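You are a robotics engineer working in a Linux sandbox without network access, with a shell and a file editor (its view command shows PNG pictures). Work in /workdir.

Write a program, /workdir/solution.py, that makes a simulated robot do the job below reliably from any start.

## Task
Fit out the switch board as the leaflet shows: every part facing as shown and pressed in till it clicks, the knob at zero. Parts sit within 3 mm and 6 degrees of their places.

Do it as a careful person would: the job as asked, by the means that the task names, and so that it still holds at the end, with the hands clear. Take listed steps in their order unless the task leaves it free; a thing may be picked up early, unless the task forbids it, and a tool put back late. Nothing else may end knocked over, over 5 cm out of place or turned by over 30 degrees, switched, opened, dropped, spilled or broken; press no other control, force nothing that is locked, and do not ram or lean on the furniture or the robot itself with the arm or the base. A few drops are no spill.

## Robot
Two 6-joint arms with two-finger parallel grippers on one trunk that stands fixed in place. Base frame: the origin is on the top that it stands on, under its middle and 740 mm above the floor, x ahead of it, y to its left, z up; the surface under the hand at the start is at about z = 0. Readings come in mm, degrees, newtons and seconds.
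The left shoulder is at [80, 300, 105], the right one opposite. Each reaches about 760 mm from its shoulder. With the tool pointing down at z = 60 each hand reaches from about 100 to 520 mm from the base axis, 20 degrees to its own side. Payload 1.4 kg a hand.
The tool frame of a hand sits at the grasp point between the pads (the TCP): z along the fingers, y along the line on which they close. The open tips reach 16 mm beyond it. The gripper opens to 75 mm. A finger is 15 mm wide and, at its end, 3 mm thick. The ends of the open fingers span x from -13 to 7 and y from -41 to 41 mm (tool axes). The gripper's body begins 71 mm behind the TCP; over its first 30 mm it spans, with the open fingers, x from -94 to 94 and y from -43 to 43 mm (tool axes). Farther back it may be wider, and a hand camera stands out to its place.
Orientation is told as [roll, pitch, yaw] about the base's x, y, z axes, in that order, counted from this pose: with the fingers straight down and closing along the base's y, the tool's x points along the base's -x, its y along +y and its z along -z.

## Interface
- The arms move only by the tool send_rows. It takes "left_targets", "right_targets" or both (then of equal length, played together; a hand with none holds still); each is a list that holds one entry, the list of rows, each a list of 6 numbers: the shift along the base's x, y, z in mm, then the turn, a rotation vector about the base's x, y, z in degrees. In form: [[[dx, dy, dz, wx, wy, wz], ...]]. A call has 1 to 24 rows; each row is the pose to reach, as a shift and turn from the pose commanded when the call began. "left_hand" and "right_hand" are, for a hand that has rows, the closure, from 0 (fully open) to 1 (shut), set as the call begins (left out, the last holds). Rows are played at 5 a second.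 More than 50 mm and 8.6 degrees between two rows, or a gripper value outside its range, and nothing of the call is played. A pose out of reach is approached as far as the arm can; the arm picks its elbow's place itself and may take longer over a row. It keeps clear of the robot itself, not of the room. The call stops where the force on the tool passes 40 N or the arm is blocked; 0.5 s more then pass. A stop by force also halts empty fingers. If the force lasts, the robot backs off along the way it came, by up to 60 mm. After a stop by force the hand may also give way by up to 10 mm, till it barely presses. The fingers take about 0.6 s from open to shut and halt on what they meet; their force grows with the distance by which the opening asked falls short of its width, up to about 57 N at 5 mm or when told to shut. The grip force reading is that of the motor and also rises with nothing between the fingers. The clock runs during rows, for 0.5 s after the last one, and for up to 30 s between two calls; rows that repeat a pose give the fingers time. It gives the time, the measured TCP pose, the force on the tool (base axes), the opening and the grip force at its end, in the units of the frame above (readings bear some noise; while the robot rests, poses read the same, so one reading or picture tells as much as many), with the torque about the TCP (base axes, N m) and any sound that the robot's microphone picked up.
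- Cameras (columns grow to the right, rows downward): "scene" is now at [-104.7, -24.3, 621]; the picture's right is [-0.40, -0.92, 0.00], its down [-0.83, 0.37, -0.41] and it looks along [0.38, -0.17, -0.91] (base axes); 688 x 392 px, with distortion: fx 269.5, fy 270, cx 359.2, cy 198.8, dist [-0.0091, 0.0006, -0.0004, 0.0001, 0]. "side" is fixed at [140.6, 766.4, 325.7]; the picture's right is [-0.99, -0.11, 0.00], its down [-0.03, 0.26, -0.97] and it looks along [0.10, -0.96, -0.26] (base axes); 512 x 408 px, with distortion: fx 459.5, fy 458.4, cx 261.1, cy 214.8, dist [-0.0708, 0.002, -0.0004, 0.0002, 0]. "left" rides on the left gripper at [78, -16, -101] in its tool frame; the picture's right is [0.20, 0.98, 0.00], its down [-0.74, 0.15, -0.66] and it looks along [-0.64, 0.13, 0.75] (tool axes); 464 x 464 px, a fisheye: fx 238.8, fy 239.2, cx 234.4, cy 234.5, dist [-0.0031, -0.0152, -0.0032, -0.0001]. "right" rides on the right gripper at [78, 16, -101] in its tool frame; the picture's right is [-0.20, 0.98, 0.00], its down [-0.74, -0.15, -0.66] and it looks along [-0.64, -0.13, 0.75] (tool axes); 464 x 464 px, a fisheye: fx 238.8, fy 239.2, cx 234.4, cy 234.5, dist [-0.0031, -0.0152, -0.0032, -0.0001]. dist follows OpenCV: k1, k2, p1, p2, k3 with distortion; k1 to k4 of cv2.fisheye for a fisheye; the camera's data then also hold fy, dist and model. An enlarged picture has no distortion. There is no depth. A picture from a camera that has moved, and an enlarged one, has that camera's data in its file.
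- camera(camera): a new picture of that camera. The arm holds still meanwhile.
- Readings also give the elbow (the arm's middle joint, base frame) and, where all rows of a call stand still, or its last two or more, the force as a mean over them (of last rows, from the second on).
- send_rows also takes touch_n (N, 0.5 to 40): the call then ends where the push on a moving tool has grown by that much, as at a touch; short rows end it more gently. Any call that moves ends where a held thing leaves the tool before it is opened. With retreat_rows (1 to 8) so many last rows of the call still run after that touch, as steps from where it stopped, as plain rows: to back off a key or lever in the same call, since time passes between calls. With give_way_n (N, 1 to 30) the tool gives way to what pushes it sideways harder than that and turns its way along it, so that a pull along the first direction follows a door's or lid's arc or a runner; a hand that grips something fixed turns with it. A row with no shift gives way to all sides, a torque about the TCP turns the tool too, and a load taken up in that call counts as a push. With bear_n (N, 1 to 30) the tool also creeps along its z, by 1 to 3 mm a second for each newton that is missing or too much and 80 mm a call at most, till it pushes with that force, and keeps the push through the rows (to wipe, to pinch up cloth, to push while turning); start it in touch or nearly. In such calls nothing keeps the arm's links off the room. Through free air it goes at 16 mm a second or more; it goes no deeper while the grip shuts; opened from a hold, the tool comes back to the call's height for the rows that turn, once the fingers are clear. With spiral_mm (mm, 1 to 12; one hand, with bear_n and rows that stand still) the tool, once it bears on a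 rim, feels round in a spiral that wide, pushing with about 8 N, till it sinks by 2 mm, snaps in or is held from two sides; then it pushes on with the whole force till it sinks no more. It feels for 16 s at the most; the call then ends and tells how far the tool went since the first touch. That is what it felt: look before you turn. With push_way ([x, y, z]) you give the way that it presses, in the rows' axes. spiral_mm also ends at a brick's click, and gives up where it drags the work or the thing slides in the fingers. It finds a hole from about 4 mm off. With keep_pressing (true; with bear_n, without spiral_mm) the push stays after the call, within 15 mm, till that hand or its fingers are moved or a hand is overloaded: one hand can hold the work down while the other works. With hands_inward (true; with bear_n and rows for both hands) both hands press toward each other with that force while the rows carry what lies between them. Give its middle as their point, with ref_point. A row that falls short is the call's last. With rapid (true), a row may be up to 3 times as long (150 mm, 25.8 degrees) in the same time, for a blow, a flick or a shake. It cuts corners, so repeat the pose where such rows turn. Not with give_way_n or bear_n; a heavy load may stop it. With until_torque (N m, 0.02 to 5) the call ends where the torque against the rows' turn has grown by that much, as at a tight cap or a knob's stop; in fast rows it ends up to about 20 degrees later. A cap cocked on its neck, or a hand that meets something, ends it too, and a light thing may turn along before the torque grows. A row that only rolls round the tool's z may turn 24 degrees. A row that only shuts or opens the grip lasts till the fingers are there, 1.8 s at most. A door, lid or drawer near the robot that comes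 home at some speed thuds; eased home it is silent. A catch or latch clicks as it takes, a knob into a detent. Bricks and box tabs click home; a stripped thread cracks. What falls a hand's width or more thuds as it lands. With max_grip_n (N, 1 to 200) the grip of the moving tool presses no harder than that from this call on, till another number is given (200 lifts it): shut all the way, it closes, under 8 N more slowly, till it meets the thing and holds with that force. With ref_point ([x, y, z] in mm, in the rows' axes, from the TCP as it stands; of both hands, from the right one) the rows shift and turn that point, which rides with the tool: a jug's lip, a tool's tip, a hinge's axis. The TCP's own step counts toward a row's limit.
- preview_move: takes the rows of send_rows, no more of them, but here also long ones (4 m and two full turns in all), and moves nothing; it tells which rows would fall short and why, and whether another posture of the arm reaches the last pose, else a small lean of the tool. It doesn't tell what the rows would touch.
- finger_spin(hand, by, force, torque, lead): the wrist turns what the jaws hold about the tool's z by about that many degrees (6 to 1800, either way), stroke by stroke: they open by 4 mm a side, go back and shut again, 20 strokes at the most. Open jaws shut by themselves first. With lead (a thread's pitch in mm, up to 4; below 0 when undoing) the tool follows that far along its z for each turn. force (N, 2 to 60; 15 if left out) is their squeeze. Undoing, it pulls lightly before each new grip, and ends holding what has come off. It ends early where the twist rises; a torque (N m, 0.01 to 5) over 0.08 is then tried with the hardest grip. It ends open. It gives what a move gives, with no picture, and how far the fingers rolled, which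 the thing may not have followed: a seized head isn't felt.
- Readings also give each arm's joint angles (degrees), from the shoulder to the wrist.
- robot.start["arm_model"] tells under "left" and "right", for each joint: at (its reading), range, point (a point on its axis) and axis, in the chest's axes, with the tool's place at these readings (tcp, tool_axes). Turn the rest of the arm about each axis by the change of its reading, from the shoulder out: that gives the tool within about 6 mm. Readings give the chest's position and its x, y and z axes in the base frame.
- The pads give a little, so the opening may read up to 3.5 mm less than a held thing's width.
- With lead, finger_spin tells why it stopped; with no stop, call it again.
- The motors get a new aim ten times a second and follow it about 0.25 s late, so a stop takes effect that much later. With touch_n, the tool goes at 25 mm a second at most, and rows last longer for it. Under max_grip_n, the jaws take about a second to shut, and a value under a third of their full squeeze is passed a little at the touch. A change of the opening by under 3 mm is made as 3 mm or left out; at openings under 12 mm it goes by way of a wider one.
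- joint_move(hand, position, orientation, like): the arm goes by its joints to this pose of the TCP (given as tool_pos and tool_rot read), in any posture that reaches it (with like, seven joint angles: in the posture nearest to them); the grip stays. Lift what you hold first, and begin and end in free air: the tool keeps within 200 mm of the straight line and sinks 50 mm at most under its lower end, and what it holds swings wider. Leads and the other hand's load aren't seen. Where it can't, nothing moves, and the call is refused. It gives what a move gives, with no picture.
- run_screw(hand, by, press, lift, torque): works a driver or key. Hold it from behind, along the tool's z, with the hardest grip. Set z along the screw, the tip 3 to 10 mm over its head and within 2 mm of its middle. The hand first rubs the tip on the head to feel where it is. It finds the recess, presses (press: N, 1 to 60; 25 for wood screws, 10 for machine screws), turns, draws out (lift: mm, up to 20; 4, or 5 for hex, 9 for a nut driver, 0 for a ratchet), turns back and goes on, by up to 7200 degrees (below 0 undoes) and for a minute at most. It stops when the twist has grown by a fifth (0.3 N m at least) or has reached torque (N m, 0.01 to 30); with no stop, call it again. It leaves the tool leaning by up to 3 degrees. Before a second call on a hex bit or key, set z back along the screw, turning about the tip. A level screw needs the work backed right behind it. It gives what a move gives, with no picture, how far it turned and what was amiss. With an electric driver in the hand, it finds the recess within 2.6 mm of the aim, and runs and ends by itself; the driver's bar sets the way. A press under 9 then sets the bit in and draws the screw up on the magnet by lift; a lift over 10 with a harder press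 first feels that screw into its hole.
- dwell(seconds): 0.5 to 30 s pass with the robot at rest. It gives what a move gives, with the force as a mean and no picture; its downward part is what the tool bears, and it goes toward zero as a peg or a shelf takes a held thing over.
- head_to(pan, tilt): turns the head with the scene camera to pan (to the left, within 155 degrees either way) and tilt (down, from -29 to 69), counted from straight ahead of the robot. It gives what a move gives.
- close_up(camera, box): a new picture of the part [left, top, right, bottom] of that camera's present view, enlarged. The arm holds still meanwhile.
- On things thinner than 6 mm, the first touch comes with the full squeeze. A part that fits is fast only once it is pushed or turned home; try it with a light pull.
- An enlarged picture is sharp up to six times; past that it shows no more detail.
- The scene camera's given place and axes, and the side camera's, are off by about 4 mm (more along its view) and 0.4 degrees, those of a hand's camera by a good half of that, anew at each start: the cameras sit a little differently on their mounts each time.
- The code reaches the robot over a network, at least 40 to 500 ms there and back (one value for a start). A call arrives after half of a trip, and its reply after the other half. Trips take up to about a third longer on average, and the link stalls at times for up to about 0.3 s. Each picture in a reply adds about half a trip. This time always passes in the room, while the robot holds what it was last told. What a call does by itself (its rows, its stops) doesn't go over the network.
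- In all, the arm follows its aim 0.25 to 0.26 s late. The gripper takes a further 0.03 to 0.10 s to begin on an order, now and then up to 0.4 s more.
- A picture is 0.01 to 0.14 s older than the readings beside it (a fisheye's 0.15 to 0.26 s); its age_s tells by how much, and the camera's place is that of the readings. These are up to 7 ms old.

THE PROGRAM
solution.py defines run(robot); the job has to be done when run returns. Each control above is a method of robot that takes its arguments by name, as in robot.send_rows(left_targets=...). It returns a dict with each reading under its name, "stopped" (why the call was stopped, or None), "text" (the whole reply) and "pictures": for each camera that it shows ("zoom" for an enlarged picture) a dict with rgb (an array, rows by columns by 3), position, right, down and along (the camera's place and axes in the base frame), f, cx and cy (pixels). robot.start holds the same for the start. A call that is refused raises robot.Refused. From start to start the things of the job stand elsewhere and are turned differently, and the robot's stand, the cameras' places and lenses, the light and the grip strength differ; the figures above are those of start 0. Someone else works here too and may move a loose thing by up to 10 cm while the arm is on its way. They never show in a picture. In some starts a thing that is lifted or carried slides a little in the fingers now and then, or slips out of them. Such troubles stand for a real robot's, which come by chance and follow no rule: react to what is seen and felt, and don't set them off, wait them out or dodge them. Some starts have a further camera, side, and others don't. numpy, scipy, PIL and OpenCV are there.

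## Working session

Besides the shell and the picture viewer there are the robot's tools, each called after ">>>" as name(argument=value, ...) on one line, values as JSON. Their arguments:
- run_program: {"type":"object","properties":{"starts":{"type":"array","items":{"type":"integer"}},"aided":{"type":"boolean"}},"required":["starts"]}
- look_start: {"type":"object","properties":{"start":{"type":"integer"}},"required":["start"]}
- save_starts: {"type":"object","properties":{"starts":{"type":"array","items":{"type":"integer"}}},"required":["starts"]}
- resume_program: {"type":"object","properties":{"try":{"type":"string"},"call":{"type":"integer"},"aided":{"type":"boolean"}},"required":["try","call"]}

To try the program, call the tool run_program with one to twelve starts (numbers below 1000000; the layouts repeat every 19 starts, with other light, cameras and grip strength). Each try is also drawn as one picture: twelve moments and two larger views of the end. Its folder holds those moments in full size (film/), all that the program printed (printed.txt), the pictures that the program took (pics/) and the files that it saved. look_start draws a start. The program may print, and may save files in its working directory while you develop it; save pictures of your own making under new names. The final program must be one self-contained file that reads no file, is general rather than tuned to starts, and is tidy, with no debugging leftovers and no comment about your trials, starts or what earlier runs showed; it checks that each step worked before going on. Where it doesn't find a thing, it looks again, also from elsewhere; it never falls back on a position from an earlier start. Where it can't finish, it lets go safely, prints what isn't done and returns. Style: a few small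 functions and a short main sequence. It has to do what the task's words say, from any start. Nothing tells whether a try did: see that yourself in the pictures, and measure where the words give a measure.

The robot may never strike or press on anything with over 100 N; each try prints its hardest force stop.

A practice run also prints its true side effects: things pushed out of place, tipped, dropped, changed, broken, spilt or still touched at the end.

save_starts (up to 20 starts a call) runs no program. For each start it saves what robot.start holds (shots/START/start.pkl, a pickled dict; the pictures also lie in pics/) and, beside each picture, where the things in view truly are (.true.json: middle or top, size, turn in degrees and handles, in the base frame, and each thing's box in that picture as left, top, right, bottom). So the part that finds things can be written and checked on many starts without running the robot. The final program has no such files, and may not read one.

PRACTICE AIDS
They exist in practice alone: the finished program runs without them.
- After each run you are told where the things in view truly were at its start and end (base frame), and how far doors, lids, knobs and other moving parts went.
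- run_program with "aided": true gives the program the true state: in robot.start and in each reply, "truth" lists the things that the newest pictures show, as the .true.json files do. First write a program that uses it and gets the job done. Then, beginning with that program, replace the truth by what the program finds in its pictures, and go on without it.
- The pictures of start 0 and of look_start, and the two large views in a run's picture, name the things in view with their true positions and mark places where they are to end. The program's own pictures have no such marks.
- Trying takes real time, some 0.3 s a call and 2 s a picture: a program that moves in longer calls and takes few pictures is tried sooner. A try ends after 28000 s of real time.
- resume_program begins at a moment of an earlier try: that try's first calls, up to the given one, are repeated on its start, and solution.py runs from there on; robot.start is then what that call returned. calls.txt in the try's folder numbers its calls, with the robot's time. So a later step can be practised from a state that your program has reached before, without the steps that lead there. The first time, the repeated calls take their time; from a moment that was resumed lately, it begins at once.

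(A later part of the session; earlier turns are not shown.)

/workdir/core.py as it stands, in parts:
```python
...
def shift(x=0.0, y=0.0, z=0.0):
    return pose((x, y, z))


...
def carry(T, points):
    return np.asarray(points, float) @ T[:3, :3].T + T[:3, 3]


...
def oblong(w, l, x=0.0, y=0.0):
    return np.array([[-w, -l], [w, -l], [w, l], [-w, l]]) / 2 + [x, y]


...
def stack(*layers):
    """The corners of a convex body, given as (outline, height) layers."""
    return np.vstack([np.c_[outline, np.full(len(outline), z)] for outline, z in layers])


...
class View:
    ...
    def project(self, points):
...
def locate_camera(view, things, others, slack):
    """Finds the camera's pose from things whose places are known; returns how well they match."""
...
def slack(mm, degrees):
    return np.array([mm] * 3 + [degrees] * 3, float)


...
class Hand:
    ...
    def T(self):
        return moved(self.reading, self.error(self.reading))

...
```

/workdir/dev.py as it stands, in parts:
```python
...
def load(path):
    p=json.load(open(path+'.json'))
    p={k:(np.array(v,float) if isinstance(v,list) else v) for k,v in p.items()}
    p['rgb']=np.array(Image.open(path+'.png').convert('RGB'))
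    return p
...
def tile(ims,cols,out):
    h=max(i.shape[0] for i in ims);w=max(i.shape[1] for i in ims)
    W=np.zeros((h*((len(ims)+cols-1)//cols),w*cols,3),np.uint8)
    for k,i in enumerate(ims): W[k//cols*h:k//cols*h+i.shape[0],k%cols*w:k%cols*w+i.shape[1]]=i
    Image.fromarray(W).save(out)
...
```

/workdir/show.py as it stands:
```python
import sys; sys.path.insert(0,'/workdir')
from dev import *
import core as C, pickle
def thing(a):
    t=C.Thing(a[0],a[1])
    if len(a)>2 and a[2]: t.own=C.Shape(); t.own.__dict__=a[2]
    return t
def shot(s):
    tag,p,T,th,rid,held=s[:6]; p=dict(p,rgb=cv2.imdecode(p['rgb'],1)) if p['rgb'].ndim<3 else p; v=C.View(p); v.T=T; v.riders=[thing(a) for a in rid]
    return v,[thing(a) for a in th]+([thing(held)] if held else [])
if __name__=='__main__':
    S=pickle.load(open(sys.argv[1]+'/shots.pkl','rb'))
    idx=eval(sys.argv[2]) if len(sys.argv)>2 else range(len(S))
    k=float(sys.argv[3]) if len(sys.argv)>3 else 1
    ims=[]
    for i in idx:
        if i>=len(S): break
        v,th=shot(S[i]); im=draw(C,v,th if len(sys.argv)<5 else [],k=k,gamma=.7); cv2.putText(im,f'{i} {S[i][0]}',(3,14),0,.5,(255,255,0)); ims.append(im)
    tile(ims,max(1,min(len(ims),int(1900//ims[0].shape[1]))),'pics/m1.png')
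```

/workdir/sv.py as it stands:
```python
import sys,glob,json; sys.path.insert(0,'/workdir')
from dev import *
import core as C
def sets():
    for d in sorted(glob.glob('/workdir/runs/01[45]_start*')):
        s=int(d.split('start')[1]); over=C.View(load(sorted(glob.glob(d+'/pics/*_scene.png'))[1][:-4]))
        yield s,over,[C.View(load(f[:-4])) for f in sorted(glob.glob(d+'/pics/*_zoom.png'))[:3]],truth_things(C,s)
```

View /workdir/pics/m1.png

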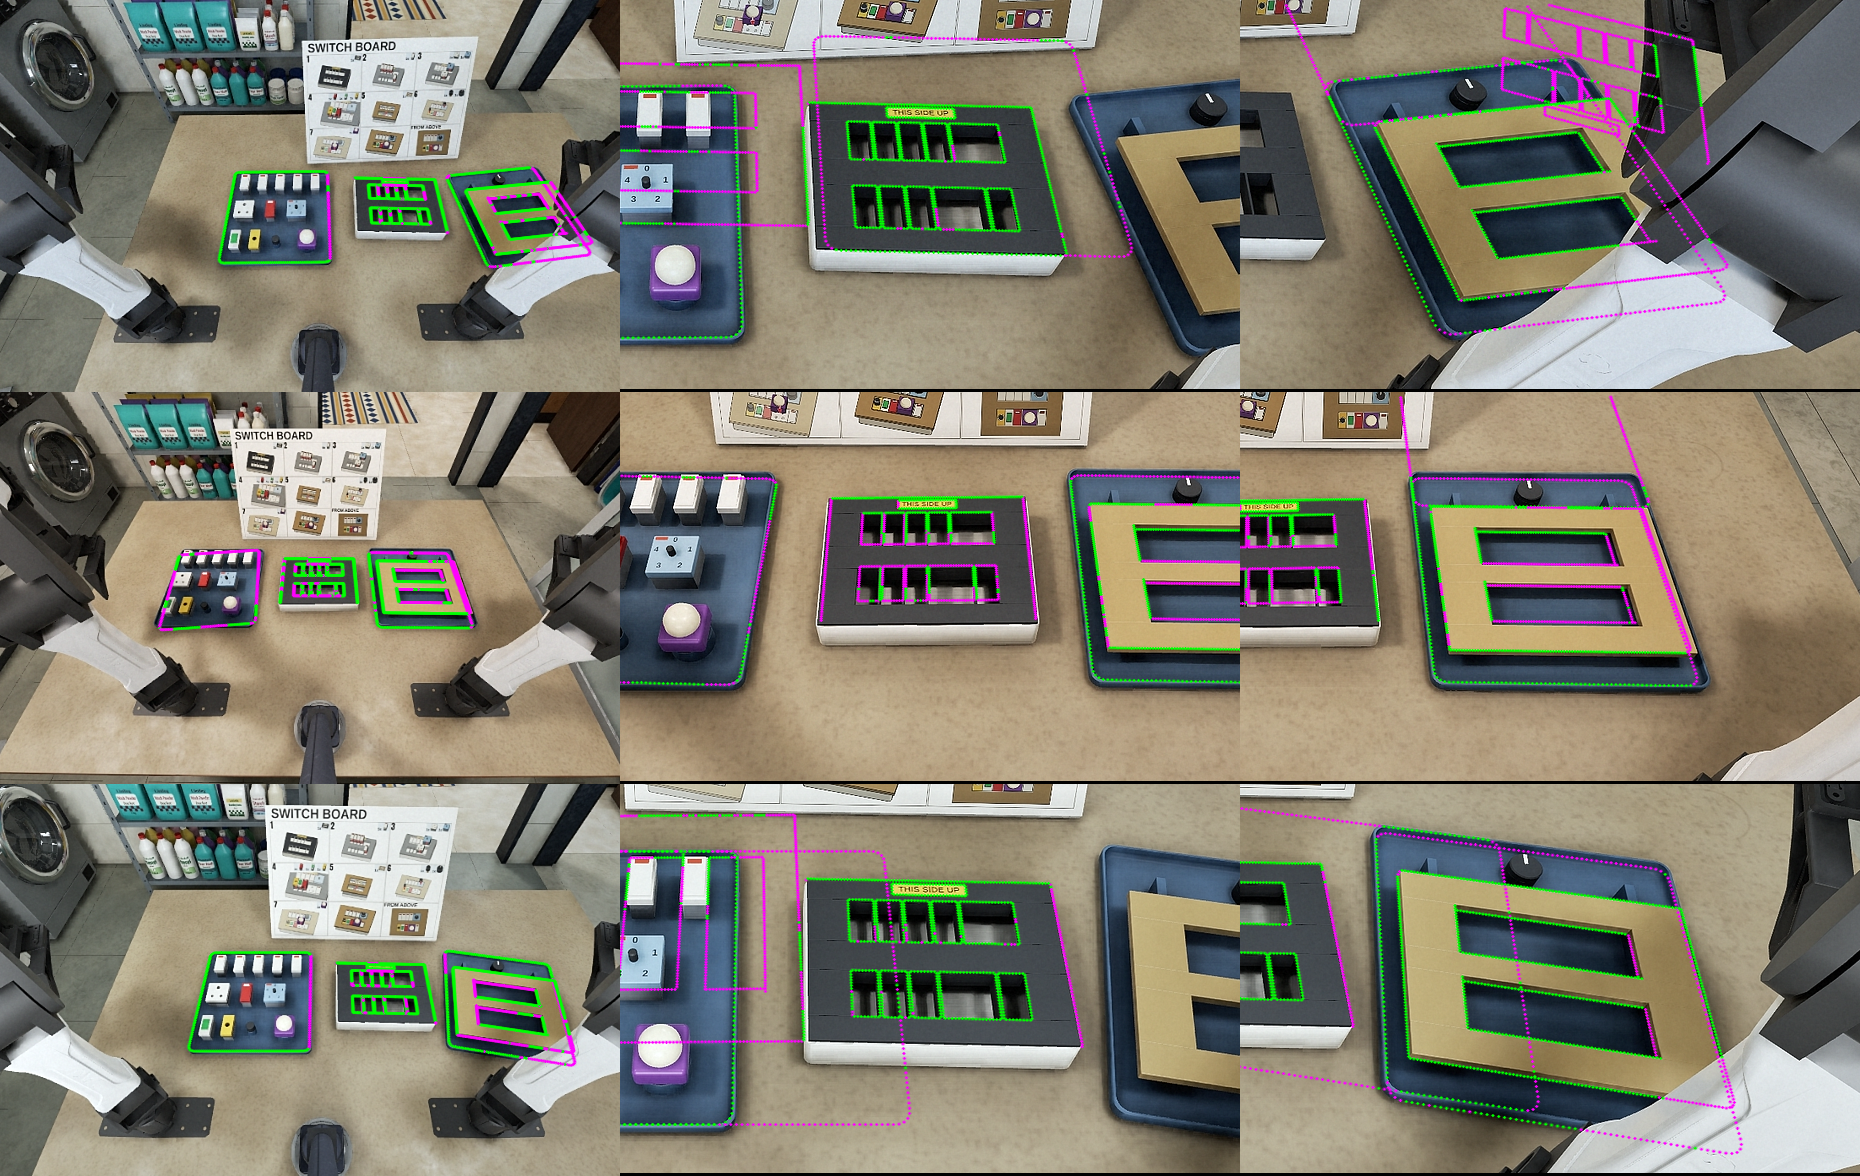

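```bash
cd /workdir && cat ba2.py setg.py; python3 - <<'E'
from sv import *
ims=[]
for s,over,zs,th in sets():
    if s not in(7,5): continue
    t=json.load(open(f'/workdir/shots/{s%19}/pics/000_scene.true.json'))['things']
    v=zs[1]; C.locate_camera(v,th,th,C.slack(6,.4))
    g=[t for t in th if t.kind=='geyser'][0].T@C.shift(18,0,-4)
    im=cv2.resize(v.rgb,None,fx=4,fy=4,interpolation=cv2.INTER_CUBIC)
    for (w,l,z),col in(((250,260,0),(255,0,0)),((250,260,14),(0,255,0))):
        P=v.project(C.carry(g,C.stack((C.oblong(w,l),z)))); cv2.polylines(im,[np.int32(((P+.5)*4-.5)*16)],True,col,1,cv2.LINE_AA,4)
    for p in P: 
        u,w=np.int32(p*4); ims.append(im[max(w-110,0):w+110,max(u-200,0):u+200])
tile(ims,4,'pics/m1.png')
E
```

```text
import sys,time; sys.path.insert(0,'/workdir')
from dev import *
import core as C,pickle
from show import shot
from scipy.spatial import cKDTree
np.set_printoptions(precision=2,suppress=True,linewidth=150)
def bundle(items,kind,keys,rounds):
    # items: (view, thing, others, slack, anchor)
    for reach in rounds:
        S0=C.make_shapes()[kind]; C.SHAPES[kind]=S0; D={}
        for k in keys:
            C.G[k]+=0.1; S1=C.make_shapes()[kind]; C.G[k]-=0.1
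            a,b=S0.rows,S1.rows
            f=lambda r:np.c_[r[:,0],3*np.abs(r[:,1]),3*(r[:,2]+r[:,3])]
            j=cKDTree(f(b)).query(f(a))[1]; d=b[j,0]-a[:,0]; d-=a[:,1]*np.sum(d*a[:,1],1)[:,None]
            d[np.linalg.norm(d,axis=1)>0.35]=0; D[k]=d/0.1
        tree=cKDTree(S0.rows.reshape(-1,18))
        H=np.eye(len(keys))*2; g=np.zeros(len(keys)); ms=[]
        for v,t,others,sl_,anc in items:
            C.fit(v,C.FIXED,{t:sl_},others,(reach,reach),{t:anc}); ms.append(t.match)
            rows=C.outline(v,t,others)
            if not len(rows): continue
            idx=tree.query(rows.reshape(-1,18))[1]
            P,uv,n,sl=C.trace(v,t.T,rows); o,w=C.find_edges(v,uv,n,rows[:,5],reach)
            Jg=np.stack([np.sum(sl*(D[k][idx]@t.T[:3,:3].T),1) for k in keys],1)
            J=np.c_[Jg,sl,np.radians(np.cross(P-t.T[:3,3],sl))]; w=w/(1+(o/(.5*reach))**2)**2
            A=J.T@(J*w[:,None]);b=J.T@(w*o);n=len(keys);pr=(0.4*reach/sl_)**2;b[n:]+=pr*C.step_to(t.T,anc)
            K=A[:n,n:]@np.linalg.inv(A[n:,n:]+np.diag(pr))
            H+=A[:n,:n]-K@A[n:,:n];g+=b[:n]-K@b[n:]
        d=np.linalg.solve(H,g)
        for k,x in zip(keys,d): C.G[k]=round(max(0.05,C.G[k]+float(np.clip(x,-1,1))),2)
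        print(reach,np.mean(ms).round(3),np.abs(d).max().round(2),end=' | ',flush=True)
    C.SHAPES.update(C.make_shapes()); print('\n',np.array(ms))
    sd=np.sqrt(np.diag(np.linalg.inv(H)))
    print(' '.join(f'{k}={C.G[k]}({s:.2f})' for k,s in zip(keys,sd)))
def collect(run,idx,kind):
    S=pickle.load(open(f'runs/{run}/shots.pkl','rb')); out=[]
    for i in idx:
        v,th=shot(S[i]); held=S[i][0]=='exam'
        t=th[-1] if held else [t for t in th if t.kind==kind][0]
        assert t.kind==kind
        out.append((v,t,[o for o in th if o is not t],np.array([4,4,4,2,2,2.]) if held else np.array([2,2,2,.3,.3,2.]),t.T.copy()))
    return out
if __name__=='__main__':
    kind=sys.argv[1]; keys=sys.argv[2].split(','); items=sum((collect(r,i,kind) for r,i in eval(sys.argv[3])),[])
    bundle(items,kind,keys,eval(sys.argv[4]))
    json.dump(C.G,open('/tmp/G.json','w'))
    ims=[]
    for v,t,o,_,_ in items[:8]:
        im=draw(C,v,[t],o+[t],k=2,gamma=.7); u,w=(2*v.project(C.carry(t.T,[0,0,15]))).astype(int).clip(230,698); ims.append(im[w-230:w+230,u-230:u+230])
    tile(ims,4,'pics/m1.png')
import json,re
G=json.load(open('/tmp/G.json'))
s=open('/workdir/src/20_models.py').read()
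s=re.sub(r"^G = dict\(.*\)$","G = dict("+", ".join(f"{k}={v}" for k,v in G.items())+")",s,flags=re.M)
open('/workdir/src/20_models.py','w').write(s)
```

View /workdir/pics/m1.png

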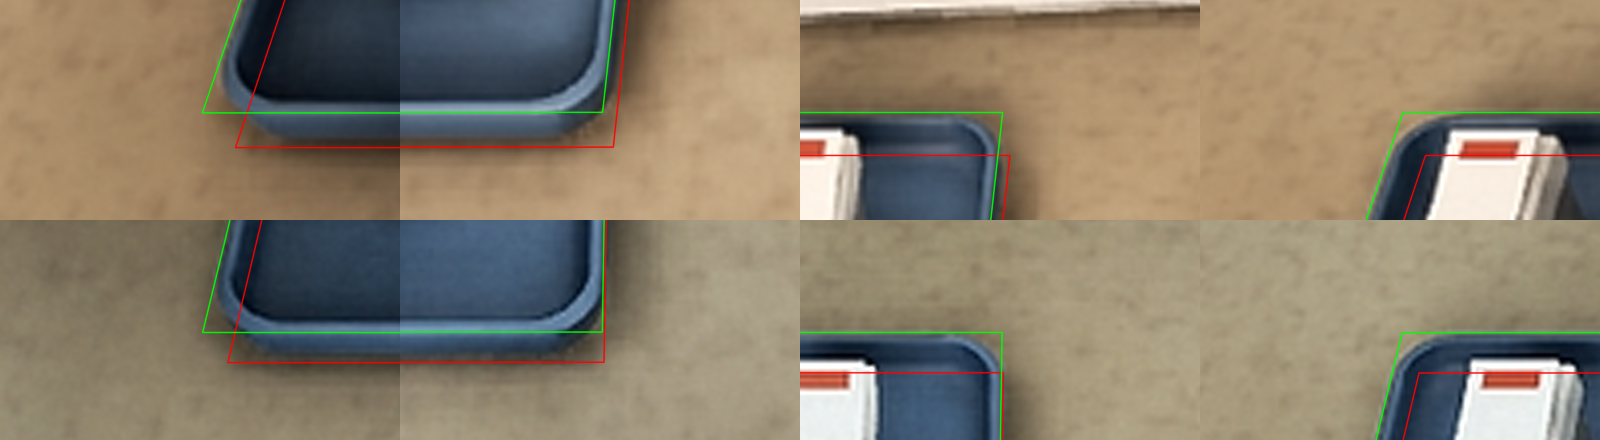

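```bash
cd /workdir; ls; wc -l src/*; cat src/10_geom.py src/20_models.py
```

```text
__pycache__
ba.py
ba2.py
build.sh
core.py
dev.py
exp
mont.py
pics
runs
setg.py
shots
show.py
solution.py
src
start0
summ.sh
sv.py
   65 src/10_geom.py
  167 src/20_models.py
  185 src/30_fit.py
  111 src/35_find.py
   43 src/40_kin.py
  203 src/50_hand.py
   54 src/60_job.py
  331 src/70_flow.py
 1159 total
"""Fits out a modular switch board with two arms, guided by the head camera and the hand cameras."""
from collections import Counter, namedtuple
from contextlib import suppress

import cv2
import numpy as np
from scipy.spatial import ConvexHull
from scipy.spatial.transform import Rotation


# ---------------------------------------------------------------- poses

def pose(xyz=(0, 0, 0), yaw=0.0, pitch=0.0, roll=0.0):
    T = np.eye(4)
    T[:3, :3] = Rotation.from_euler("xyz", [roll, pitch, yaw], degrees=True).as_matrix()
    T[:3, 3] = xyz
    return T


def shift(x=0.0, y=0.0, z=0.0):
    return pose((x, y, z))


def inv(T):
    return np.linalg.inv(T)


def carry(T, points):
    return np.asarray(points, float) @ T[:3, :3].T + T[:3, 3]


def moved(T, step):
    """T shifted (mm) and turned about its own origin (degrees), both along the outer frame's axes."""
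    U = T.copy()
    U[:3, 3] += step[:3]
    U[:3, :3] = Rotation.from_rotvec(step[3:], degrees=True).as_matrix() @ T[:3, :3]
    return U


def step_to(T, U):
    """The step for which moved(T, step) is U."""
    return np.r_[U[:3, 3] - T[:3, 3], Rotation.from_matrix(U[:3, :3] @ T[:3, :3].T).as_rotvec(degrees=True)]


def parts_of(step, mm, degrees):
    """Into how many parts a step is to be cut so that none is longer than this."""
    return int(max(norm(step[:3]) / mm, norm(step[3:]) / degrees)) + 1


def yaw_of(T):
    return np.degrees(np.arctan2(T[1, 0], T[0, 0]))


def lean_of(T):
    return np.degrees(np.arccos(np.clip(T[2, 2], -1, 1)))


def unit(v):
    return v / np.maximum(np.linalg.norm(v, axis=-1, keepdims=True), 1e-9)


def norm(v):
    return float(np.linalg.norm(v))


# ---------------------------------------------------------------- shapes
# A thing's frame: x along the rows, y toward the board's upper edge, z out of its face, origin under its foot.
# A tint is the direction in RGB in which a piece differs from what surrounds it; ANY is any contrast.

LIGHT, DARK, ANY = (0.4, 0.5, 0.77), (-0.58, -0.58, -0.58), (0, 0, 0)
REDDER, YELLOWER, GREENER = (0.85, -0.35, -0.4), (0.65, 0.5, -0.57), (-0.6, -0.3, -0.74)
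BLUER, PURPLER, BRASS = (0.1, 0.5, 0.86), ANY, ANY


def oblong(w, l, x=0.0, y=0.0):
    return np.array([[-w, -l], [w, -l], [w, l], [-w, l]]) / 2 + [x, y]


def disc(d, x=0.0, y=0.0, n=24):
    a = np.arange(n) * 2 * np.pi / n
    return np.c_[np.cos(a), np.sin(a)] * d / 2 + [x, y]


def stack(*layers):
    """The corners of a convex body, given as (outline, height) layers."""
    return np.vstack([np.c_[outline, np.full(len(outline), z)] for outline, z in layers])


def block(outline, z0, z1, bevel=0.0):
    inner = outline - bevel * (np.sign(outline - outline.mean(0)) if len(outline) == 4 else unit(outline - outline.mean(0)))
    return stack((outline, z0), (outline, z1 - bevel), (inner, z1))


def ball(width, height, n):
    return stack(*[(disc(width * np.cos(a), n=4 * n), height / 2 * np.sin(a)) for a in np.linspace(-np.pi / 2, np.pi / 2, 2 * n + 1)])


class Shape:
    """Convex bodies and flat marks, kept as points along their edges and as half spaces that hide things."""

    def __init__(self, spacing=1.5):
        self.spacing, self.rows, self.bodies = spacing, [], []

    def _edge(self, a, b, n1, n2, inside, tint):
        length = norm(b - a)
        n = max(1, int(length / self.spacing))
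        if length > 0.7:
            self.rows += [np.r_[a + (b - a) * (i + 0.5) / n, (b - a) / length, n1, n2, inside, tint] for i in range(n)]

    def body(self, corners, tint=None):
        hull = ConvexHull(corners)
        self.bodies.append((np.unique(hull.equations.round(5), axis=0), corners))
        for i, j in ([] if tint is None else np.argwhere(hull.neighbors > np.arange(len(hull.neighbors))[:, None])):
            n1, n2 = hull.equations[i, :3], hull.equations[hull.neighbors[i, j], :3]
            if n1 @ n2 < 0.9999:
                self._edge(*corners[np.delete(hull.simplices[i], j)], n1, n2, corners.mean(0), tint)
        return self

    def mark(self, outline, z, tint, T=np.eye(4)):
        corners = carry(T, stack((outline, z)))
        for a, b in zip(corners, np.roll(corners, 1, 0)):
            self._edge(a, b, T[:3, 2], -T[:3, 2], corners.mean(0), tint)
        return self

    def done(self):
        """Drops the edges along which two bodies join."""
        rows = np.array(self.rows).reshape(-1, 6, 3)
        for a, b in ((2, 3), (3, 2)):
            for planes, _ in self.bodies:
                probes = rows[:, 0] + 0.3 * rows[:, a] - 0.1 * rows[:, b]
                rows = rows[np.any(probes @ planes[:, :3].T + planes[:, 3] > 0, 1) | (np.sum(rows[:, a] * rows[:, b], 1) < -0.999)]
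        self.rows = rows
        return self

    @property
    def height(self):
        return max(corners[:, 2].max() for _, corners in self.bodies)

    @property
    def radius(self):
        return np.linalg.norm(self.rows[:, 0, :2], axis=1).max()

    @property
    def half_size(self):
        return np.abs(self.rows[:, 0, :2]).max(0)

    def joined(self, other, T):
        """This shape with another fixed to it at pose T."""
        both, rows = Shape(), other.rows @ T[:3, :3].T
        rows[:, [0, 4]] += T[:3, 3]
        rows[:, 5] = other.rows[:, 5]
        both.rows = np.concatenate([self.rows, rows])
        both.bodies = self.bodies + [(planes @ inv(T), carry(T, corners)) for planes, corners in other.bodies]
        return both


G = dict(bc=1.58, bh=3.3, bw=19.35, bl=40.14, pw=21.68, pl=44.25, pz=24.63, bev=0.05, rw=18.5, rl=38.57, rz=36.04, ra=5.57, mw=12.46, ml=4.52, my=14.29, lw=13.43, ll=23.37, lz=36.32, fh=9.64, eh=8.04, ey=10.98, sh=6.24, sx=9.49, sy=-11.01, gx=-13.75, gy=19.36, gw=12.14, gl=4.06, sp=6.98, xw=200.0, xl=150.0, xz=35.09, sw=20.56, sl=40.9, pitch=22.5, row=34.0, ly=65.95, lbw=60.31, lbl=11.5, cw=136.95, cl=46.64, kd=26.69, kt=26.87, kz=5.62, kb=1.44, kmw=3.15, kml=11.0, kmy=6.77, fd=16.91, fz=13.98, fb=0.91, nw=40.03, nl=41.88, nz0=13.79, nz1=33.32, nb=4.08, nd=32.22, nh=14.71, npe=7.0, np=4.66, npc=0.05, nph=0.69, fp=8.01, fpc=0.74, fph=0.8, cW=220.0, cL=170.39, cb=0.2, cz=7.41, tw=242.57, tl=255.18, tr=10.7, tz=14.39, ndb=31.91, bw2=41.81, pw2=44.27)
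PITCH, ROW, BOX_TOP, SHOULDER, FACE = 22.5, 34.0, 38.0, 25.0, 33.0


def module(wide, tint):
    w, l, c = G['bw2'] if wide else G['bw'], G['bl'], G['bc']
    s = Shape().body(stack((oblong(w - 2 * c, l - 2 * c), 0), (oblong(w, l), G['bh']), (oblong(w, l), G['pz'])), ANY)
    return s.body(block(oblong(G['pw2'] if wide else G['pw'], G['pl']), G['pz'], FACE, G['bev']), tint)


def rocker(tint, mark_tint):
    T = pose((0, 0, G['rz']), roll=G['ra'])
    s = module(False, tint).body(carry(T, block(oblong(G['rw'], G['rl']), -5, 0, 0.3)), tint)
    return s.mark(oblong(G['mw'], G['ml'], 0, G['my']), 0.1, mark_tint, T)


def finger(side):
    """One finger in the tool's axes, with its pad at y = 0."""
    layers = [(np.array([[back, inner], [front, inner], [front, outer], [back, outer]]) * [1, side], z) for z, back, front, inner, outer in [
        (16, -4, 5.7, 0.3, 2.7), (14.5, -7.7, 5.9, 0.3, 3.3), (-11, -29.4, 5.8, 1, 7.9), (-28, -45.5, 6.1, 2.4, 14.6), (-52, -95, 8, 2, 25), (-62, -95, 8, 2, 25)]]
    s = Shape(1.0).body(stack(*layers[:3]), DARK).body(stack(*layers[2:4]), DARK).body(stack(*layers[3:5])).body(stack(*layers[4:]))
    s.rows = [row for row in s.rows if abs(row[5]) > 0.1 or row[2] > 15]
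    return s


def make_shapes():
    box = Shape(2.5).body(block(oblong(G['xw'], G['xl']), G['xz'], BOX_TOP), DARK).body(block(oblong(203, 153), 0, 35))
    box.mark(oblong(G['lbw'], G['lbl'], 0, G['ly']), BOX_TOP, YELLOWER)
    for x, y, wide in [(-2.5, 1, 0), (-1.5, 1, 0), (-.5, 1, 0), (.5, 1, 0), (2, 1, 1), (-2.5, -1, 0), (-1.5, -1, 0), (-.5, -1, 0), (1, -1, 1), (2.5, -1, 0)]:
        box.mark(oblong(G['sw'] + wide * G['pitch'], G['sl'], x * G['pitch'], y * G['row']), BOX_TOP, ANY)
    socket = module(True, LIGHT).mark(disc(G['eh'], 0, G['ey']), FACE, DARK)
    for x in (-1, 1):
        socket.mark(disc(G['sh'], x * G['sx'], G['sy']), FACE, DARK)
    regulator = module(True, BLUER).mark(oblong(G['gw'], G['gl'], G['gx'], G['gy']), FACE, REDDER)
    regulator.body(block(disc(G['sp'], n=12), FACE, 43, 0.5), DARK)
    core = block(oblong(G['nw'] - 2 * G['nb'], G['nl'] - 2 * G['nb']), G['nz0'] + G['nb'], G['nz1'] - G['nb'])
    lamp = Shape().body((core[:, None] + ball(2 * G['nb'], 2 * G['nb'], 3)).reshape(-1, 3), PURPLER)
    lamp.body(ball(G['nd'], 2 * G['nh'], 6) + [0, 0, 51 - G['nh']], LIGHT).mark(disc(G['ndb'], n=32), G['nz1'], LIGHT)
    for d, x, y in [(G['npe'], 0, 11), (G['np'], -9.5, -11), (G['np'], 9.5, -11)]:
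        lamp.body(stack((disc(d - 2 * G['npc'], x, y, 12), 0), (disc(d, x, y, 12), G['nph']), (disc(d, x, y, 12), G['nz0'])), BRASS)
    carrier = Shape().body(block(disc(G['fd']), G['fz'], 30, G['fb']), ANY)
    carrier.body(stack((disc(G['fp'] - 2 * G['fpc'], n=16), 0), (disc(G['fp'], n=16), G['fph']), (disc(G['fp'], n=16), G['fz'])), BRASS)
    knob = Shape().body(block(disc(G['kd']), 0, G['kz']), ANY).body(block(disc(G['kt']), G['kz'], 17, G['kb']), ANY)
    knob.mark(oblong(G['kmw'], G['kml'], 0, G['kmy']), 17, LIGHT)
    cover, cw, cl, W, L = Shape(2.5), G['cw'], G['cl'], G['cW'], G['cL'] / 2
    for w, l, x, y in [(W, 2 * ROW - cl, 0, 0)] + [p for k in (-1, 1) for p in [
            (W, L - ROW - cl / 2, 0, k * (L + ROW + cl / 2) / 2), ((W - cw) / 2, cl, k * (W + cw) / 4, ROW), ((W - cw) / 2, cl, k * (W + cw) / 4, -ROW)]]:
        cover.body(block(oblong(w, l, x, y), 0, G['cz']), ANY)
    rim = (oblong(G['tw'] - 2 * G['tr'], G['tl'] - 2 * G['tr'])[:, None] + disc(2 * G['tr'], n=16)).reshape(-1, 2)
    shapes = dict(cover=cover, tray=Shape(4).mark(rim[ConvexHull(rim).vertices], G['tz'], (-0.85, -0.5, 0)),
        box=box, switch=rocker(LIGHT, (0, -0.7, -0.7)), geyser=rocker(REDDER, (0, 0.7, 0.7)), socket=socket, regulator=regulator,
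        pilot=module(False, LIGHT).body(block(oblong(G['lw'], G['ll']), FACE, G['lz'], 0.5), GREENER),
        fuse=module(False, YELLOWER).mark(disc(G['fh']), FACE, DARK), lamp=lamp, knob=knob, palm=Shape().body(block(oblong(112, 90, -39), -140, -60)), finger=finger(1), thumb=finger(-1),
        carrier=carrier)
    return {kind: shape.done() for kind, shape in shapes.items()}


SHAPES = make_shapes()


class Thing:
    def __init__(self, kind, T, own=None):
        self.kind, self.T, self.own, self.match, self.seen = kind, T, own, 0.0, 0

    def placed(self, T):
        return Thing(self.kind, T, self.own)

    @property
    def shape(self):
        return self.own or SHAPES[self.kind]

    def gap(self, points):
        """How far the nearest of these points lies outside this thing, seen from above."""
        return np.linalg.norm(np.maximum(np.abs(carry(inv(self.T), points)[..., :2]) - self.shape.half_size, 0), axis=-1).min()
```

```bash
cd /workdir; cat src/30_fit.py src/35_find.py
```

```text
# ---------------------------------------------------------------- pictures and edge fitting

class View:
    """A picture with its camera; T is the camera's pose in the world and is refined by fit().

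    riders are the things that move with the camera, in its own axes."""

    def __init__(self, picture):
        self.data, self.rgb = picture, np.asarray(picture["rgb"])
        self.smooth = cv2.GaussianBlur(self.rgb.astype(np.float32), (0, 0), 0.7)
        self.T = np.eye(4)
        self.T[:3, :3] = Rotation.from_matrix(np.array([picture[k] for k in ("right", "down", "along")]).T).as_matrix()
        self.T[:3, 3] = picture["position"]
        self.fisheye = picture.get("model") == "fisheye"
        self.riders = []

    def project(self, points):
        d, (x, y, z) = self.data, np.moveaxis(carry(inv(self.T), points), -1, 0)
        if self.fisheye:
            r = np.hypot(x, y) + 1e-9
            a = np.minimum(np.arctan2(r, z), 1.35)
            scale = a * np.polyval(list(d["dist"])[::-1] + [1], a * a) / r
            x, y = x * scale, y * scale
        else:
            k1, k2, p1, p2, _ = d.get("dist", np.zeros(5))
            x, y = x / np.maximum(z, 1), y / np.maximum(z, 1)
            r2 = np.minimum(x * x + y * y, 4)
            scale = 1 + k1 * r2 + k2 * r2 * r2
            x, y = x * scale + 2 * p1 * x * y + p2 * (r2 + 2 * x * x), y * scale + 2 * p2 * x * y + p1 * (r2 + 2 * y * y)
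        return np.stack([d["cx"] + d["f"] * x, d["cy"] + d.get("fy", d["f"]) * y], -1)

    def holds(self, uv, margin=4):
        h, w = self.rgb.shape[:2]
        ok = (uv[..., 0] > margin) & (uv[..., 0] < w - margin) & (uv[..., 1] > margin) & (uv[..., 1] < h - margin)
        return ok & (np.linalg.norm(uv - [self.data["cx"], self.data["cy"]], axis=-1) < 0.52 * w if self.fisheye else True)

    def colours(self, uv, image=None):
        flat = uv.reshape(len(uv), -1, 2).astype(np.float32)
        found = cv2.remap(self.smooth if image is None else image, flat, None, cv2.INTER_LINEAR, borderMode=cv2.BORDER_REPLICATE)
        return found.reshape(uv.shape[:-1] + (-1,))


def hidden(points, eye, things, margin=-0.15):
    """Which points lie behind a body of one of the things, seen from eye."""
    out = np.zeros(len(points), bool)
    for thing in things:
        p, e = carry(inv(thing.T), points), carry(inv(thing.T), eye)
        rays = unit(p - e)
        for planes, corners in thing.shape.bodies:
            centre = corners.mean(0)
            near = np.flatnonzero(~out & (np.linalg.norm(np.cross(rays, centre - e), axis=1) < np.linalg.norm(corners - centre, axis=1).max() + 2))
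            height, slope = p[near] @ planes[:, :3].T + planes[:, 3] - margin, (e - p[near]) @ planes[:, :3].T
            t = -height / np.where(np.abs(slope) < 1e-9, 1e-9, slope)
            enter, leave = np.where(slope < 0, t, 0).max(1, initial=0), np.where(slope >= 0, t, 1).min(1, initial=1)
            out[near] = enter < leave
    return out


def outline(view, thing, others):
    """The rows of a thing's shape that lie on a visible outline."""
    rows, eye = thing.shape.rows, carry(inv(thing.T), view.T[:3, 3])
    ray = eye - rows[:, 0]
    rows = rows[(np.sum(ray * rows[:, 2], 1) > 0) != (np.sum(ray * rows[:, 3], 1) > 0)]
    rows = rows[view.holds(view.project(carry(thing.T, rows[:, 0])))]
    rows = rows[~hidden(carry(inv(view.T) @ thing.T, rows[:, 0]), np.zeros(3), view.riders, 1.0)]
    return rows[~hidden(carry(thing.T, rows[:, 0]), view.T[:3, 3], [thing] + [o for o in others if o is not thing])]


def trace(view, T, rows):
    """World points, their pixels, the inward normals there, and pixels along the normal per mm of world shift."""
    points = carry(T, rows[:, 0])
    uv = view.project(points)
    slopes = np.stack([view.project(points + 0.1 * axis) - uv for axis in np.eye(3)], -1) * 10
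    along = unit(np.einsum("nij,nj->ni", slopes, rows[:, 1] @ T[:3, :3].T))
    normal = along[:, ::-1] * [1, -1]
    normal *= np.where(np.einsum("ni,nij,nj->n", normal, slopes, carry(T, rows[:, 4]) - points) < 0, -1, 1)[:, None]
    return points, uv, normal, np.einsum("ni,nij->nj", normal, slopes)


def contrast(change, tint):
    """How much a colour change across an edge looks like that edge."""
    signed = np.sum(change * tint, -1)
    return np.where(np.any(tint != 0, -1), np.maximum(signed, 0), 0.8 * np.linalg.norm(change, axis=-1))


def find_edges(view, uv, normal, tint, reach):
    """For each point, the offset along its normal to the likeliest edge within reach, and that edge's weight."""
    s = np.arange(-reach - 1.5, reach + 1.6, 0.5)
    line = uv[:, None] + s[None, :, None] * normal[:, None]
    along = (normal[:, ::-1] * [1, -1])[:, None]
    profile = sum(view.colours(line + k * along) for k in (-1.3, 0, 1.3)) / 3
    strength = contrast(profile[:, 4:] - profile[:, :-4], tint[:, None])
    relative = strength / (profile[:, 2:-2].mean(-1) + 25)
    peak = (strength[:, 1:-1] >= strength[:, :-2]) & (strength[:, 1:-1] > strength[:, 2:])
    worth = peak * relative[:, 1:-1] ** 2 / (relative[:, 1:-1] ** 2 + 0.12 ** 2)
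    best, n = np.argmax(worth * np.exp(-0.5 * (s[3:-3] / (0.7 * reach)) ** 2), 1), np.arange(len(uv))
    a, b, c = strength[n, best], strength[n, best + 1], strength[n, best + 2]
    return s[3:-3][best] + 0.25 * np.clip((a - c) / np.minimum(a - 2 * b + c, -1e-6), -1, 1), worth[n, best]


def fit(view, slack, free, others=(), reaches=(5, 4, 3, 2, 1.5, 1.5), anchors=None):
    """Refines the camera's pose and those of the free things so that their outlines lie on the picture's edges.

    slack is how far the camera may be off and free maps each thing to its own: 6 numbers in mm and degrees."""
    things = list(free)
    everything = things + [o for o in others if o not in free]
    start = [(anchors or {}).get(t, t.T).copy() for t in [view] + things]
    prior = 1 / np.concatenate([slack] + [free[t] for t in things]) ** 2
    for turn, reach in enumerate(reaches):
        if turn % 2 == 0:
            rows = [outline(view, t, everything) for t in things]
        blocks, found = [], []
        for k, t in enumerate(things):
            t.seen, t.match = len(rows[k]), 0.0
            if t.seen:
                points, uv, normal, slope = trace(view, t.T, rows[k])
                offset, weight = find_edges(view, uv, normal, rows[k][:, 5], reach)
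                J = np.zeros((len(uv), len(prior)))
                J[:, :6] = -np.c_[slope, np.radians(np.cross(points - view.T[:3, 3], slope))]
                J[:, 6 * k + 6:6 * k + 12] = np.c_[slope, np.radians(np.cross(points - t.T[:3, 3], slope))]
                blocks.append(J)
                found.append(np.c_[offset, weight])
                t.match = float(np.mean(weight * np.exp(-0.5 * (offset / 1.0) ** 2)))
        if not blocks:
            return
        J, (offset, weight) = np.vstack(blocks), np.vstack(found).T
        back = np.concatenate([step_to(now, was) for now, was in zip([view.T] + [t.T for t in things], start)])
        step = np.zeros(len(prior))
        for scale in np.array([0.8, 0.5, 0.35, 0.3]) * reach:
            w = weight / (1 + ((offset - J @ step) / scale) ** 2) ** 2 / (0.4 * reach) ** 2
            step = np.linalg.solve(J.T @ (J * w[:, None]) + np.diag(prior), J.T @ (w * offset) + prior * back)
        view.T = moved(view.T, step[:6])
        for k, t in enumerate(things):
            t.T = moved(t.T, step[6 * k + 6:6 * k + 12])


def total_match(things):
    return sum(t.match * t.seen for t in things) / max(sum(t.seen for t in things), 1)


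def likely_steps(view, things, others, slack):
    """The steps of the camera, within slack, that bring the things' outlines best onto edges, patch by patch."""
    parts = [(t, outline(view, t, others)) for t in things]
    parts = [(*trace(view, t.T, rows)[:3], rows[:, 5], np.full(len(rows), k)) for k, (t, rows) in enumerate(parts) if len(rows)]
    if not parts:
        return []
    points, uv, normal, tint, owner = (np.concatenate(p)[::1 + sum(map(len, p)) // 700] for p in zip(*parts))
    patch = np.unique(np.c_[owner, uv // 70], axis=0, return_inverse=True)[1].ravel()
    member = (patch == np.arange(patch.max() + 1)[:, None]).astype(np.float32)
    centres = member @ points / member.sum(1)[:, None]
    slopes = np.stack([view.project(carry(view.T @ inv(moved(view.T, 0.1 * e)), centres)) - view.project(centres) for e in np.eye(6)], -1) * 10
    pace = np.clip(2.5 * np.median(np.linalg.norm(slopes * slack, axis=2)) / 18, 1.0, 4.0)
    soft = np.log(cv2.GaussianBlur(view.smooth, (0, 0), 0.6 * pace) + 25)
    spots = uv[:, None] + pace * np.stack(np.meshgrid(*[np.arange(-18, 19)] * 2), -1).reshape(1, -1, 2)
    strength = contrast(view.colours(spots + pace * normal[:, None], soft) - view.colours(spots - pace * normal[:, None], soft), tint[:, None])
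    maps = (member @ (strength / (strength + 0.25))).reshape(-1, 37, 37) / member.sum(1)[:, None, None]
    maps = (maps - maps.mean((1, 2), keepdims=True)).clip(0) ** 2 * member.sum(1)[:, None, None] / len(uv)
    rng = np.random.default_rng(0)
    swarms = rng.normal(size=(4, 2000, 6)) * np.array([0.5, 1, 1, 1.3])[:, None, None]
    for blur in (2.0, 1.5, 1.0, 0.7, 0.5, 0.5):
        table = np.pad([cv2.GaussianBlur(m, (0, 0), blur) for m in maps], [(0, 0), (1, 1), (1, 1)])
        u, v = np.rint(np.einsum("pij,snj->isnp", slopes * slack / pace, swarms) + 19).astype(int).clip(0, 38)
        score = np.log(table[np.arange(len(maps)), v, u].sum(-1) + 1e-9) - 0.02 * np.sum(swarms ** 2, -1)
        best = np.take_along_axis(swarms, np.argsort(-score)[:, :30, None], 1)
        a, b, c = (best[:, rng.integers(30, size=1000)] for _ in range(3))
        swarms = np.concatenate([best, a + 0.5 * (b - c) + 0.05 * blur * rng.normal(size=a.shape)], 1)
    return best[:, 0] * slack


FIXED = np.full(6, 1e-3)


def locate_camera(view, things, others, slack):
    """Finds the camera's pose from things whose places are known; returns how well they match."""
    start, best, tried = view.T.copy(), (-1.0, view.T.copy()), []
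    for step in [np.zeros(6), *likely_steps(view, things, others, slack)]:
        if all(np.abs((step - other) / slack).max() > 0.3 for other in tried):
            tried.append(step)
            view.T = moved(start, step)
            fit(view, slack, {t: FIXED for t in things}, others, (5, 4, 3, 2), {view: start})
            best = max(best, (total_match(things), view.T.copy()), key=lambda b: b[0])
    view.T = best[1]
    return best[0]


# ---------------------------------------------------------------- finding things by their colours

PAINTS = dict(table=(180, 165, 137), blue=(64, 81, 98), white=(232, 235, 235), sky=(181, 210, 230), red=(208, 72, 69),
              orange=(190, 98, 80), pink=(190, 122, 118), yellow=(216, 197, 91), green=(58, 173, 87), purple=(126, 91, 161),
              black=(64, 66, 70), hole=(90, 90, 88), tan=(197, 175, 121))

# The height of a thing's face above its foot, and the patches of paint on that face, each painted over those before.
FACES = dict(
    box=(38, [("black", oblong(200, 150)), (None, oblong(140, 116)), ("yellow", oblong(56, 8, 0, 66))]),
    board=(46, [("tan", oblong(220, 170)), (None, oblong(140, 116)), ("white", oblong(86, 36, -22, 34)), ("red", oblong(16, 36, -11, -34))]),
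    tray=(14, [("blue", oblong(243, 255)), (None, oblong(215, 227))]),
    cover=(8, [("tan", oblong(220, 170)), ("blue", oblong(134, 44, 0, 34)), ("blue", oblong(134, 44, 0, -34))]),
    switch=(37.4, [("white", oblong(20, 42)), ("orange", oblong(10, 2, 0, 14.2))]),
    geyser=(37.4, [("red", oblong(20, 42)), ("white", oblong(10, 2, 0, 14.2))]),
    pilot=(35, [("white", oblong(20, 42)), ("green", oblong(12, 22))]),
    fuse=(33, [("yellow", oblong(20, 42)), (None, disc(10))]),
    socket=(33, [("white", oblong(43, 43)), ("hole", disc(5, 0, 11)), ("hole", disc(3.5, -9.5, -11)), ("hole", disc(3.5, 9.5, -11))]),
    regulator=(33, [("sky", oblong(43, 43)), (None, disc(16)), ("pink", oblong(10, 2, -13.8, 19.3))]),
    lamp=(35, [("purple", oblong(39, 41)), (None, disc(36)), ("white", disc(16))]),
    carrier=(29, [("black", disc(15))]),
    knob=(17, [("black", disc(25)), ("white", oblong(1, 9, 0, 7))]))
FEET = dict(box=0, tray=0, cover=24, carrier=6, lamp=6)
IN_HOLDERS = ("carrier", "lamp")
PERIODS = dict(pilot=180, fuse=180, cover=180, lamp=90, carrier=90)


def likeness(rgb, paint, tolerance=1.0):
    """How much colours look like a paint, from 0 to 1; shade counts for less than hue."""
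    wanted = np.log(np.add(PAINTS[paint], 10))
    off = np.log(rgb + 10) - wanted
    shade = off.mean(-1)
    hue = np.linalg.norm(off - shade[..., None], axis=-1) / (0.08 + 0.2 * norm(wanted - wanted.mean()))
    return np.exp(-0.5 * (hue ** 2 + (shade / 0.4) ** 2) / tolerance ** 2).astype(np.float32)


def from_above(view, z, pace):
    """The points of the level z that a view shows, and their colours as they would be in a standard light."""
    points = np.stack(np.broadcast_arrays(np.arange(0, 800, pace), np.arange(-750, 750, pace)[:, None], z), -1)
    uv = view.project(points)
    shown = view.holds(uv) & (carry(inv(view.T), points)[..., 2] > 20)
    part = np.ix_(shown.any(1), shown.any(0))
    rgb = view.colours(uv[part]) * shown[part][..., None]
    for tolerance, share in ((2.5, 45), (0.8, 70), (0.7, 70)):
        bare = rgb[::3, ::3][likeness(rgb[::3, ::3], "table", tolerance) > 0.6]
        rgb *= PAINTS["table"] / np.percentile(bare, share, axis=0) if len(bare) else 1
    return points[part], rgb


def masks(patches, T, size, pace):
    """The paint of each patch, with the cells that it covers in a grid when the face lies at pose T."""
    labels = np.zeros(size, np.uint8)
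    for k, (_, outline) in enumerate(patches):
        cv2.fillConvexPoly(labels, np.rint(carry(T, stack((outline, 0)))[:, :2] * 16 / pace).astype(np.int32), k + 1, shift=4)
    return [(paint, labels == k + 1) for k, (paint, _) in enumerate(patches) if paint]


def sightings(view, model, face, count):
    """Things like the model, at its height, that a view shows; each comes with how well its edges and paints agree."""
    (height, patches), foot = FACES[face], model.T[2, 3]
    paint, rim = patches[0]
    radius = np.linalg.norm(rim, axis=1).max()
    pace = max(1.5, radius / 40)
    points, rgb = from_above(view, foot + height, pace)
    maps = {p: likeness(rgb, p, 1.1 if p == paint else 1.6) for p, _ in patches if p}
    halo = [(paint, rim + 6 * pace * unit(rim)), (None, rim + 2 * pace * unit(rim))]
    n, yaws, scores = int(radius / pace) + 7, range(0, 360, 10 if pace < 2 else 4), []
    for yaw in yaws:
        around, body, *marks = [cv2.filter2D(maps[p], -1, np.float32(cells) / cells.sum(), borderType=cv2.BORDER_CONSTANT)
                                for p, cells in masks(halo + patches, pose((n * pace, n * pace, 0), yaw), (2 * n + 1,) * 2, pace)]
        scores.append((body - around) * (0.1 + np.mean(marks, 0) if marks else 1))
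    best, turn = np.max(scores, 0), np.argmax(scores, 0)
    for _ in range(count):
        cell = np.unravel_index(best.argmax(), best.shape)
        if best[cell] < 0.02:
            return
        best[np.linalg.norm(points - points[cell], axis=-1) < 0.7 * radius] = -1
        thing = model.placed(pose((*points[cell][:2], foot), yaws[turn[cell]]))
        fit(view, FIXED, {thing: np.array([4, 4, 0.05, 0.02, 0.02, 5])}, reaches=(7, 6, 5, 4, 3, 2, 1.5, 1.5))
        painted = [np.percentile(likeness(rgb[cells], p, 1.6), 65) if cells.any() else 0
                   for p, cells in masks(patches, shift(*-points[0, 0]) @ thing.T, rgb.shape[:2], pace)]
        shown = view.holds(view.project(carry(thing.T, thing.shape.rows[:, 0]))).mean()
        yield thing.match * min(painted) * shown ** 2, thing


def select(seen, wanted):
    """The best of the sightings that can all be true, as many of each kind as are wanted."""
    def clash(a, b):
        return (a.kind == "tray") == (b.kind == "tray") and any(p.gap(q.T[:3, 3]) < 0.8 * q.shape.half_size.min() for p, q in ((a, b), (b, a)))
    found = []
    for score, thing, _ in sorted(seen, key=lambda s: (s[1].kind not in ("tray", "box"), -s[0])):
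        upheld = thing.kind not in IN_HOLDERS or tray_under(thing, found)
        if score > (0.3 if thing.kind == "tray" else 0.42) and upheld and not any(clash(thing, other) for other in found):
            found += [thing] * (sum(other.kind == thing.kind for other in found) < wanted.count(thing.kind))
    return found


def tray_under(thing, things):
    return next((t for t in things if t.kind == "tray" and t.gap(thing.T[:3, 3]) == 0), None)


def upright(thing, things, up, eye):
    """A part's pose on what it stands on; of the turns that look alike, the one nearest to up is taken."""
    tray, yaw, period = tray_under(thing, things), yaw_of(thing.T), PERIODS.get(thing.kind, 360)
    if thing.kind == "carrier":
        yaw = yaw_of(tray.T)
    foot = thing.T[:3, 3]
    if not tray:
        foot = foot - (foot - eye) * foot[2] / (foot - eye)[2]
    return pose(foot, up + (yaw - up + period / 2) % period - period / 2)
```

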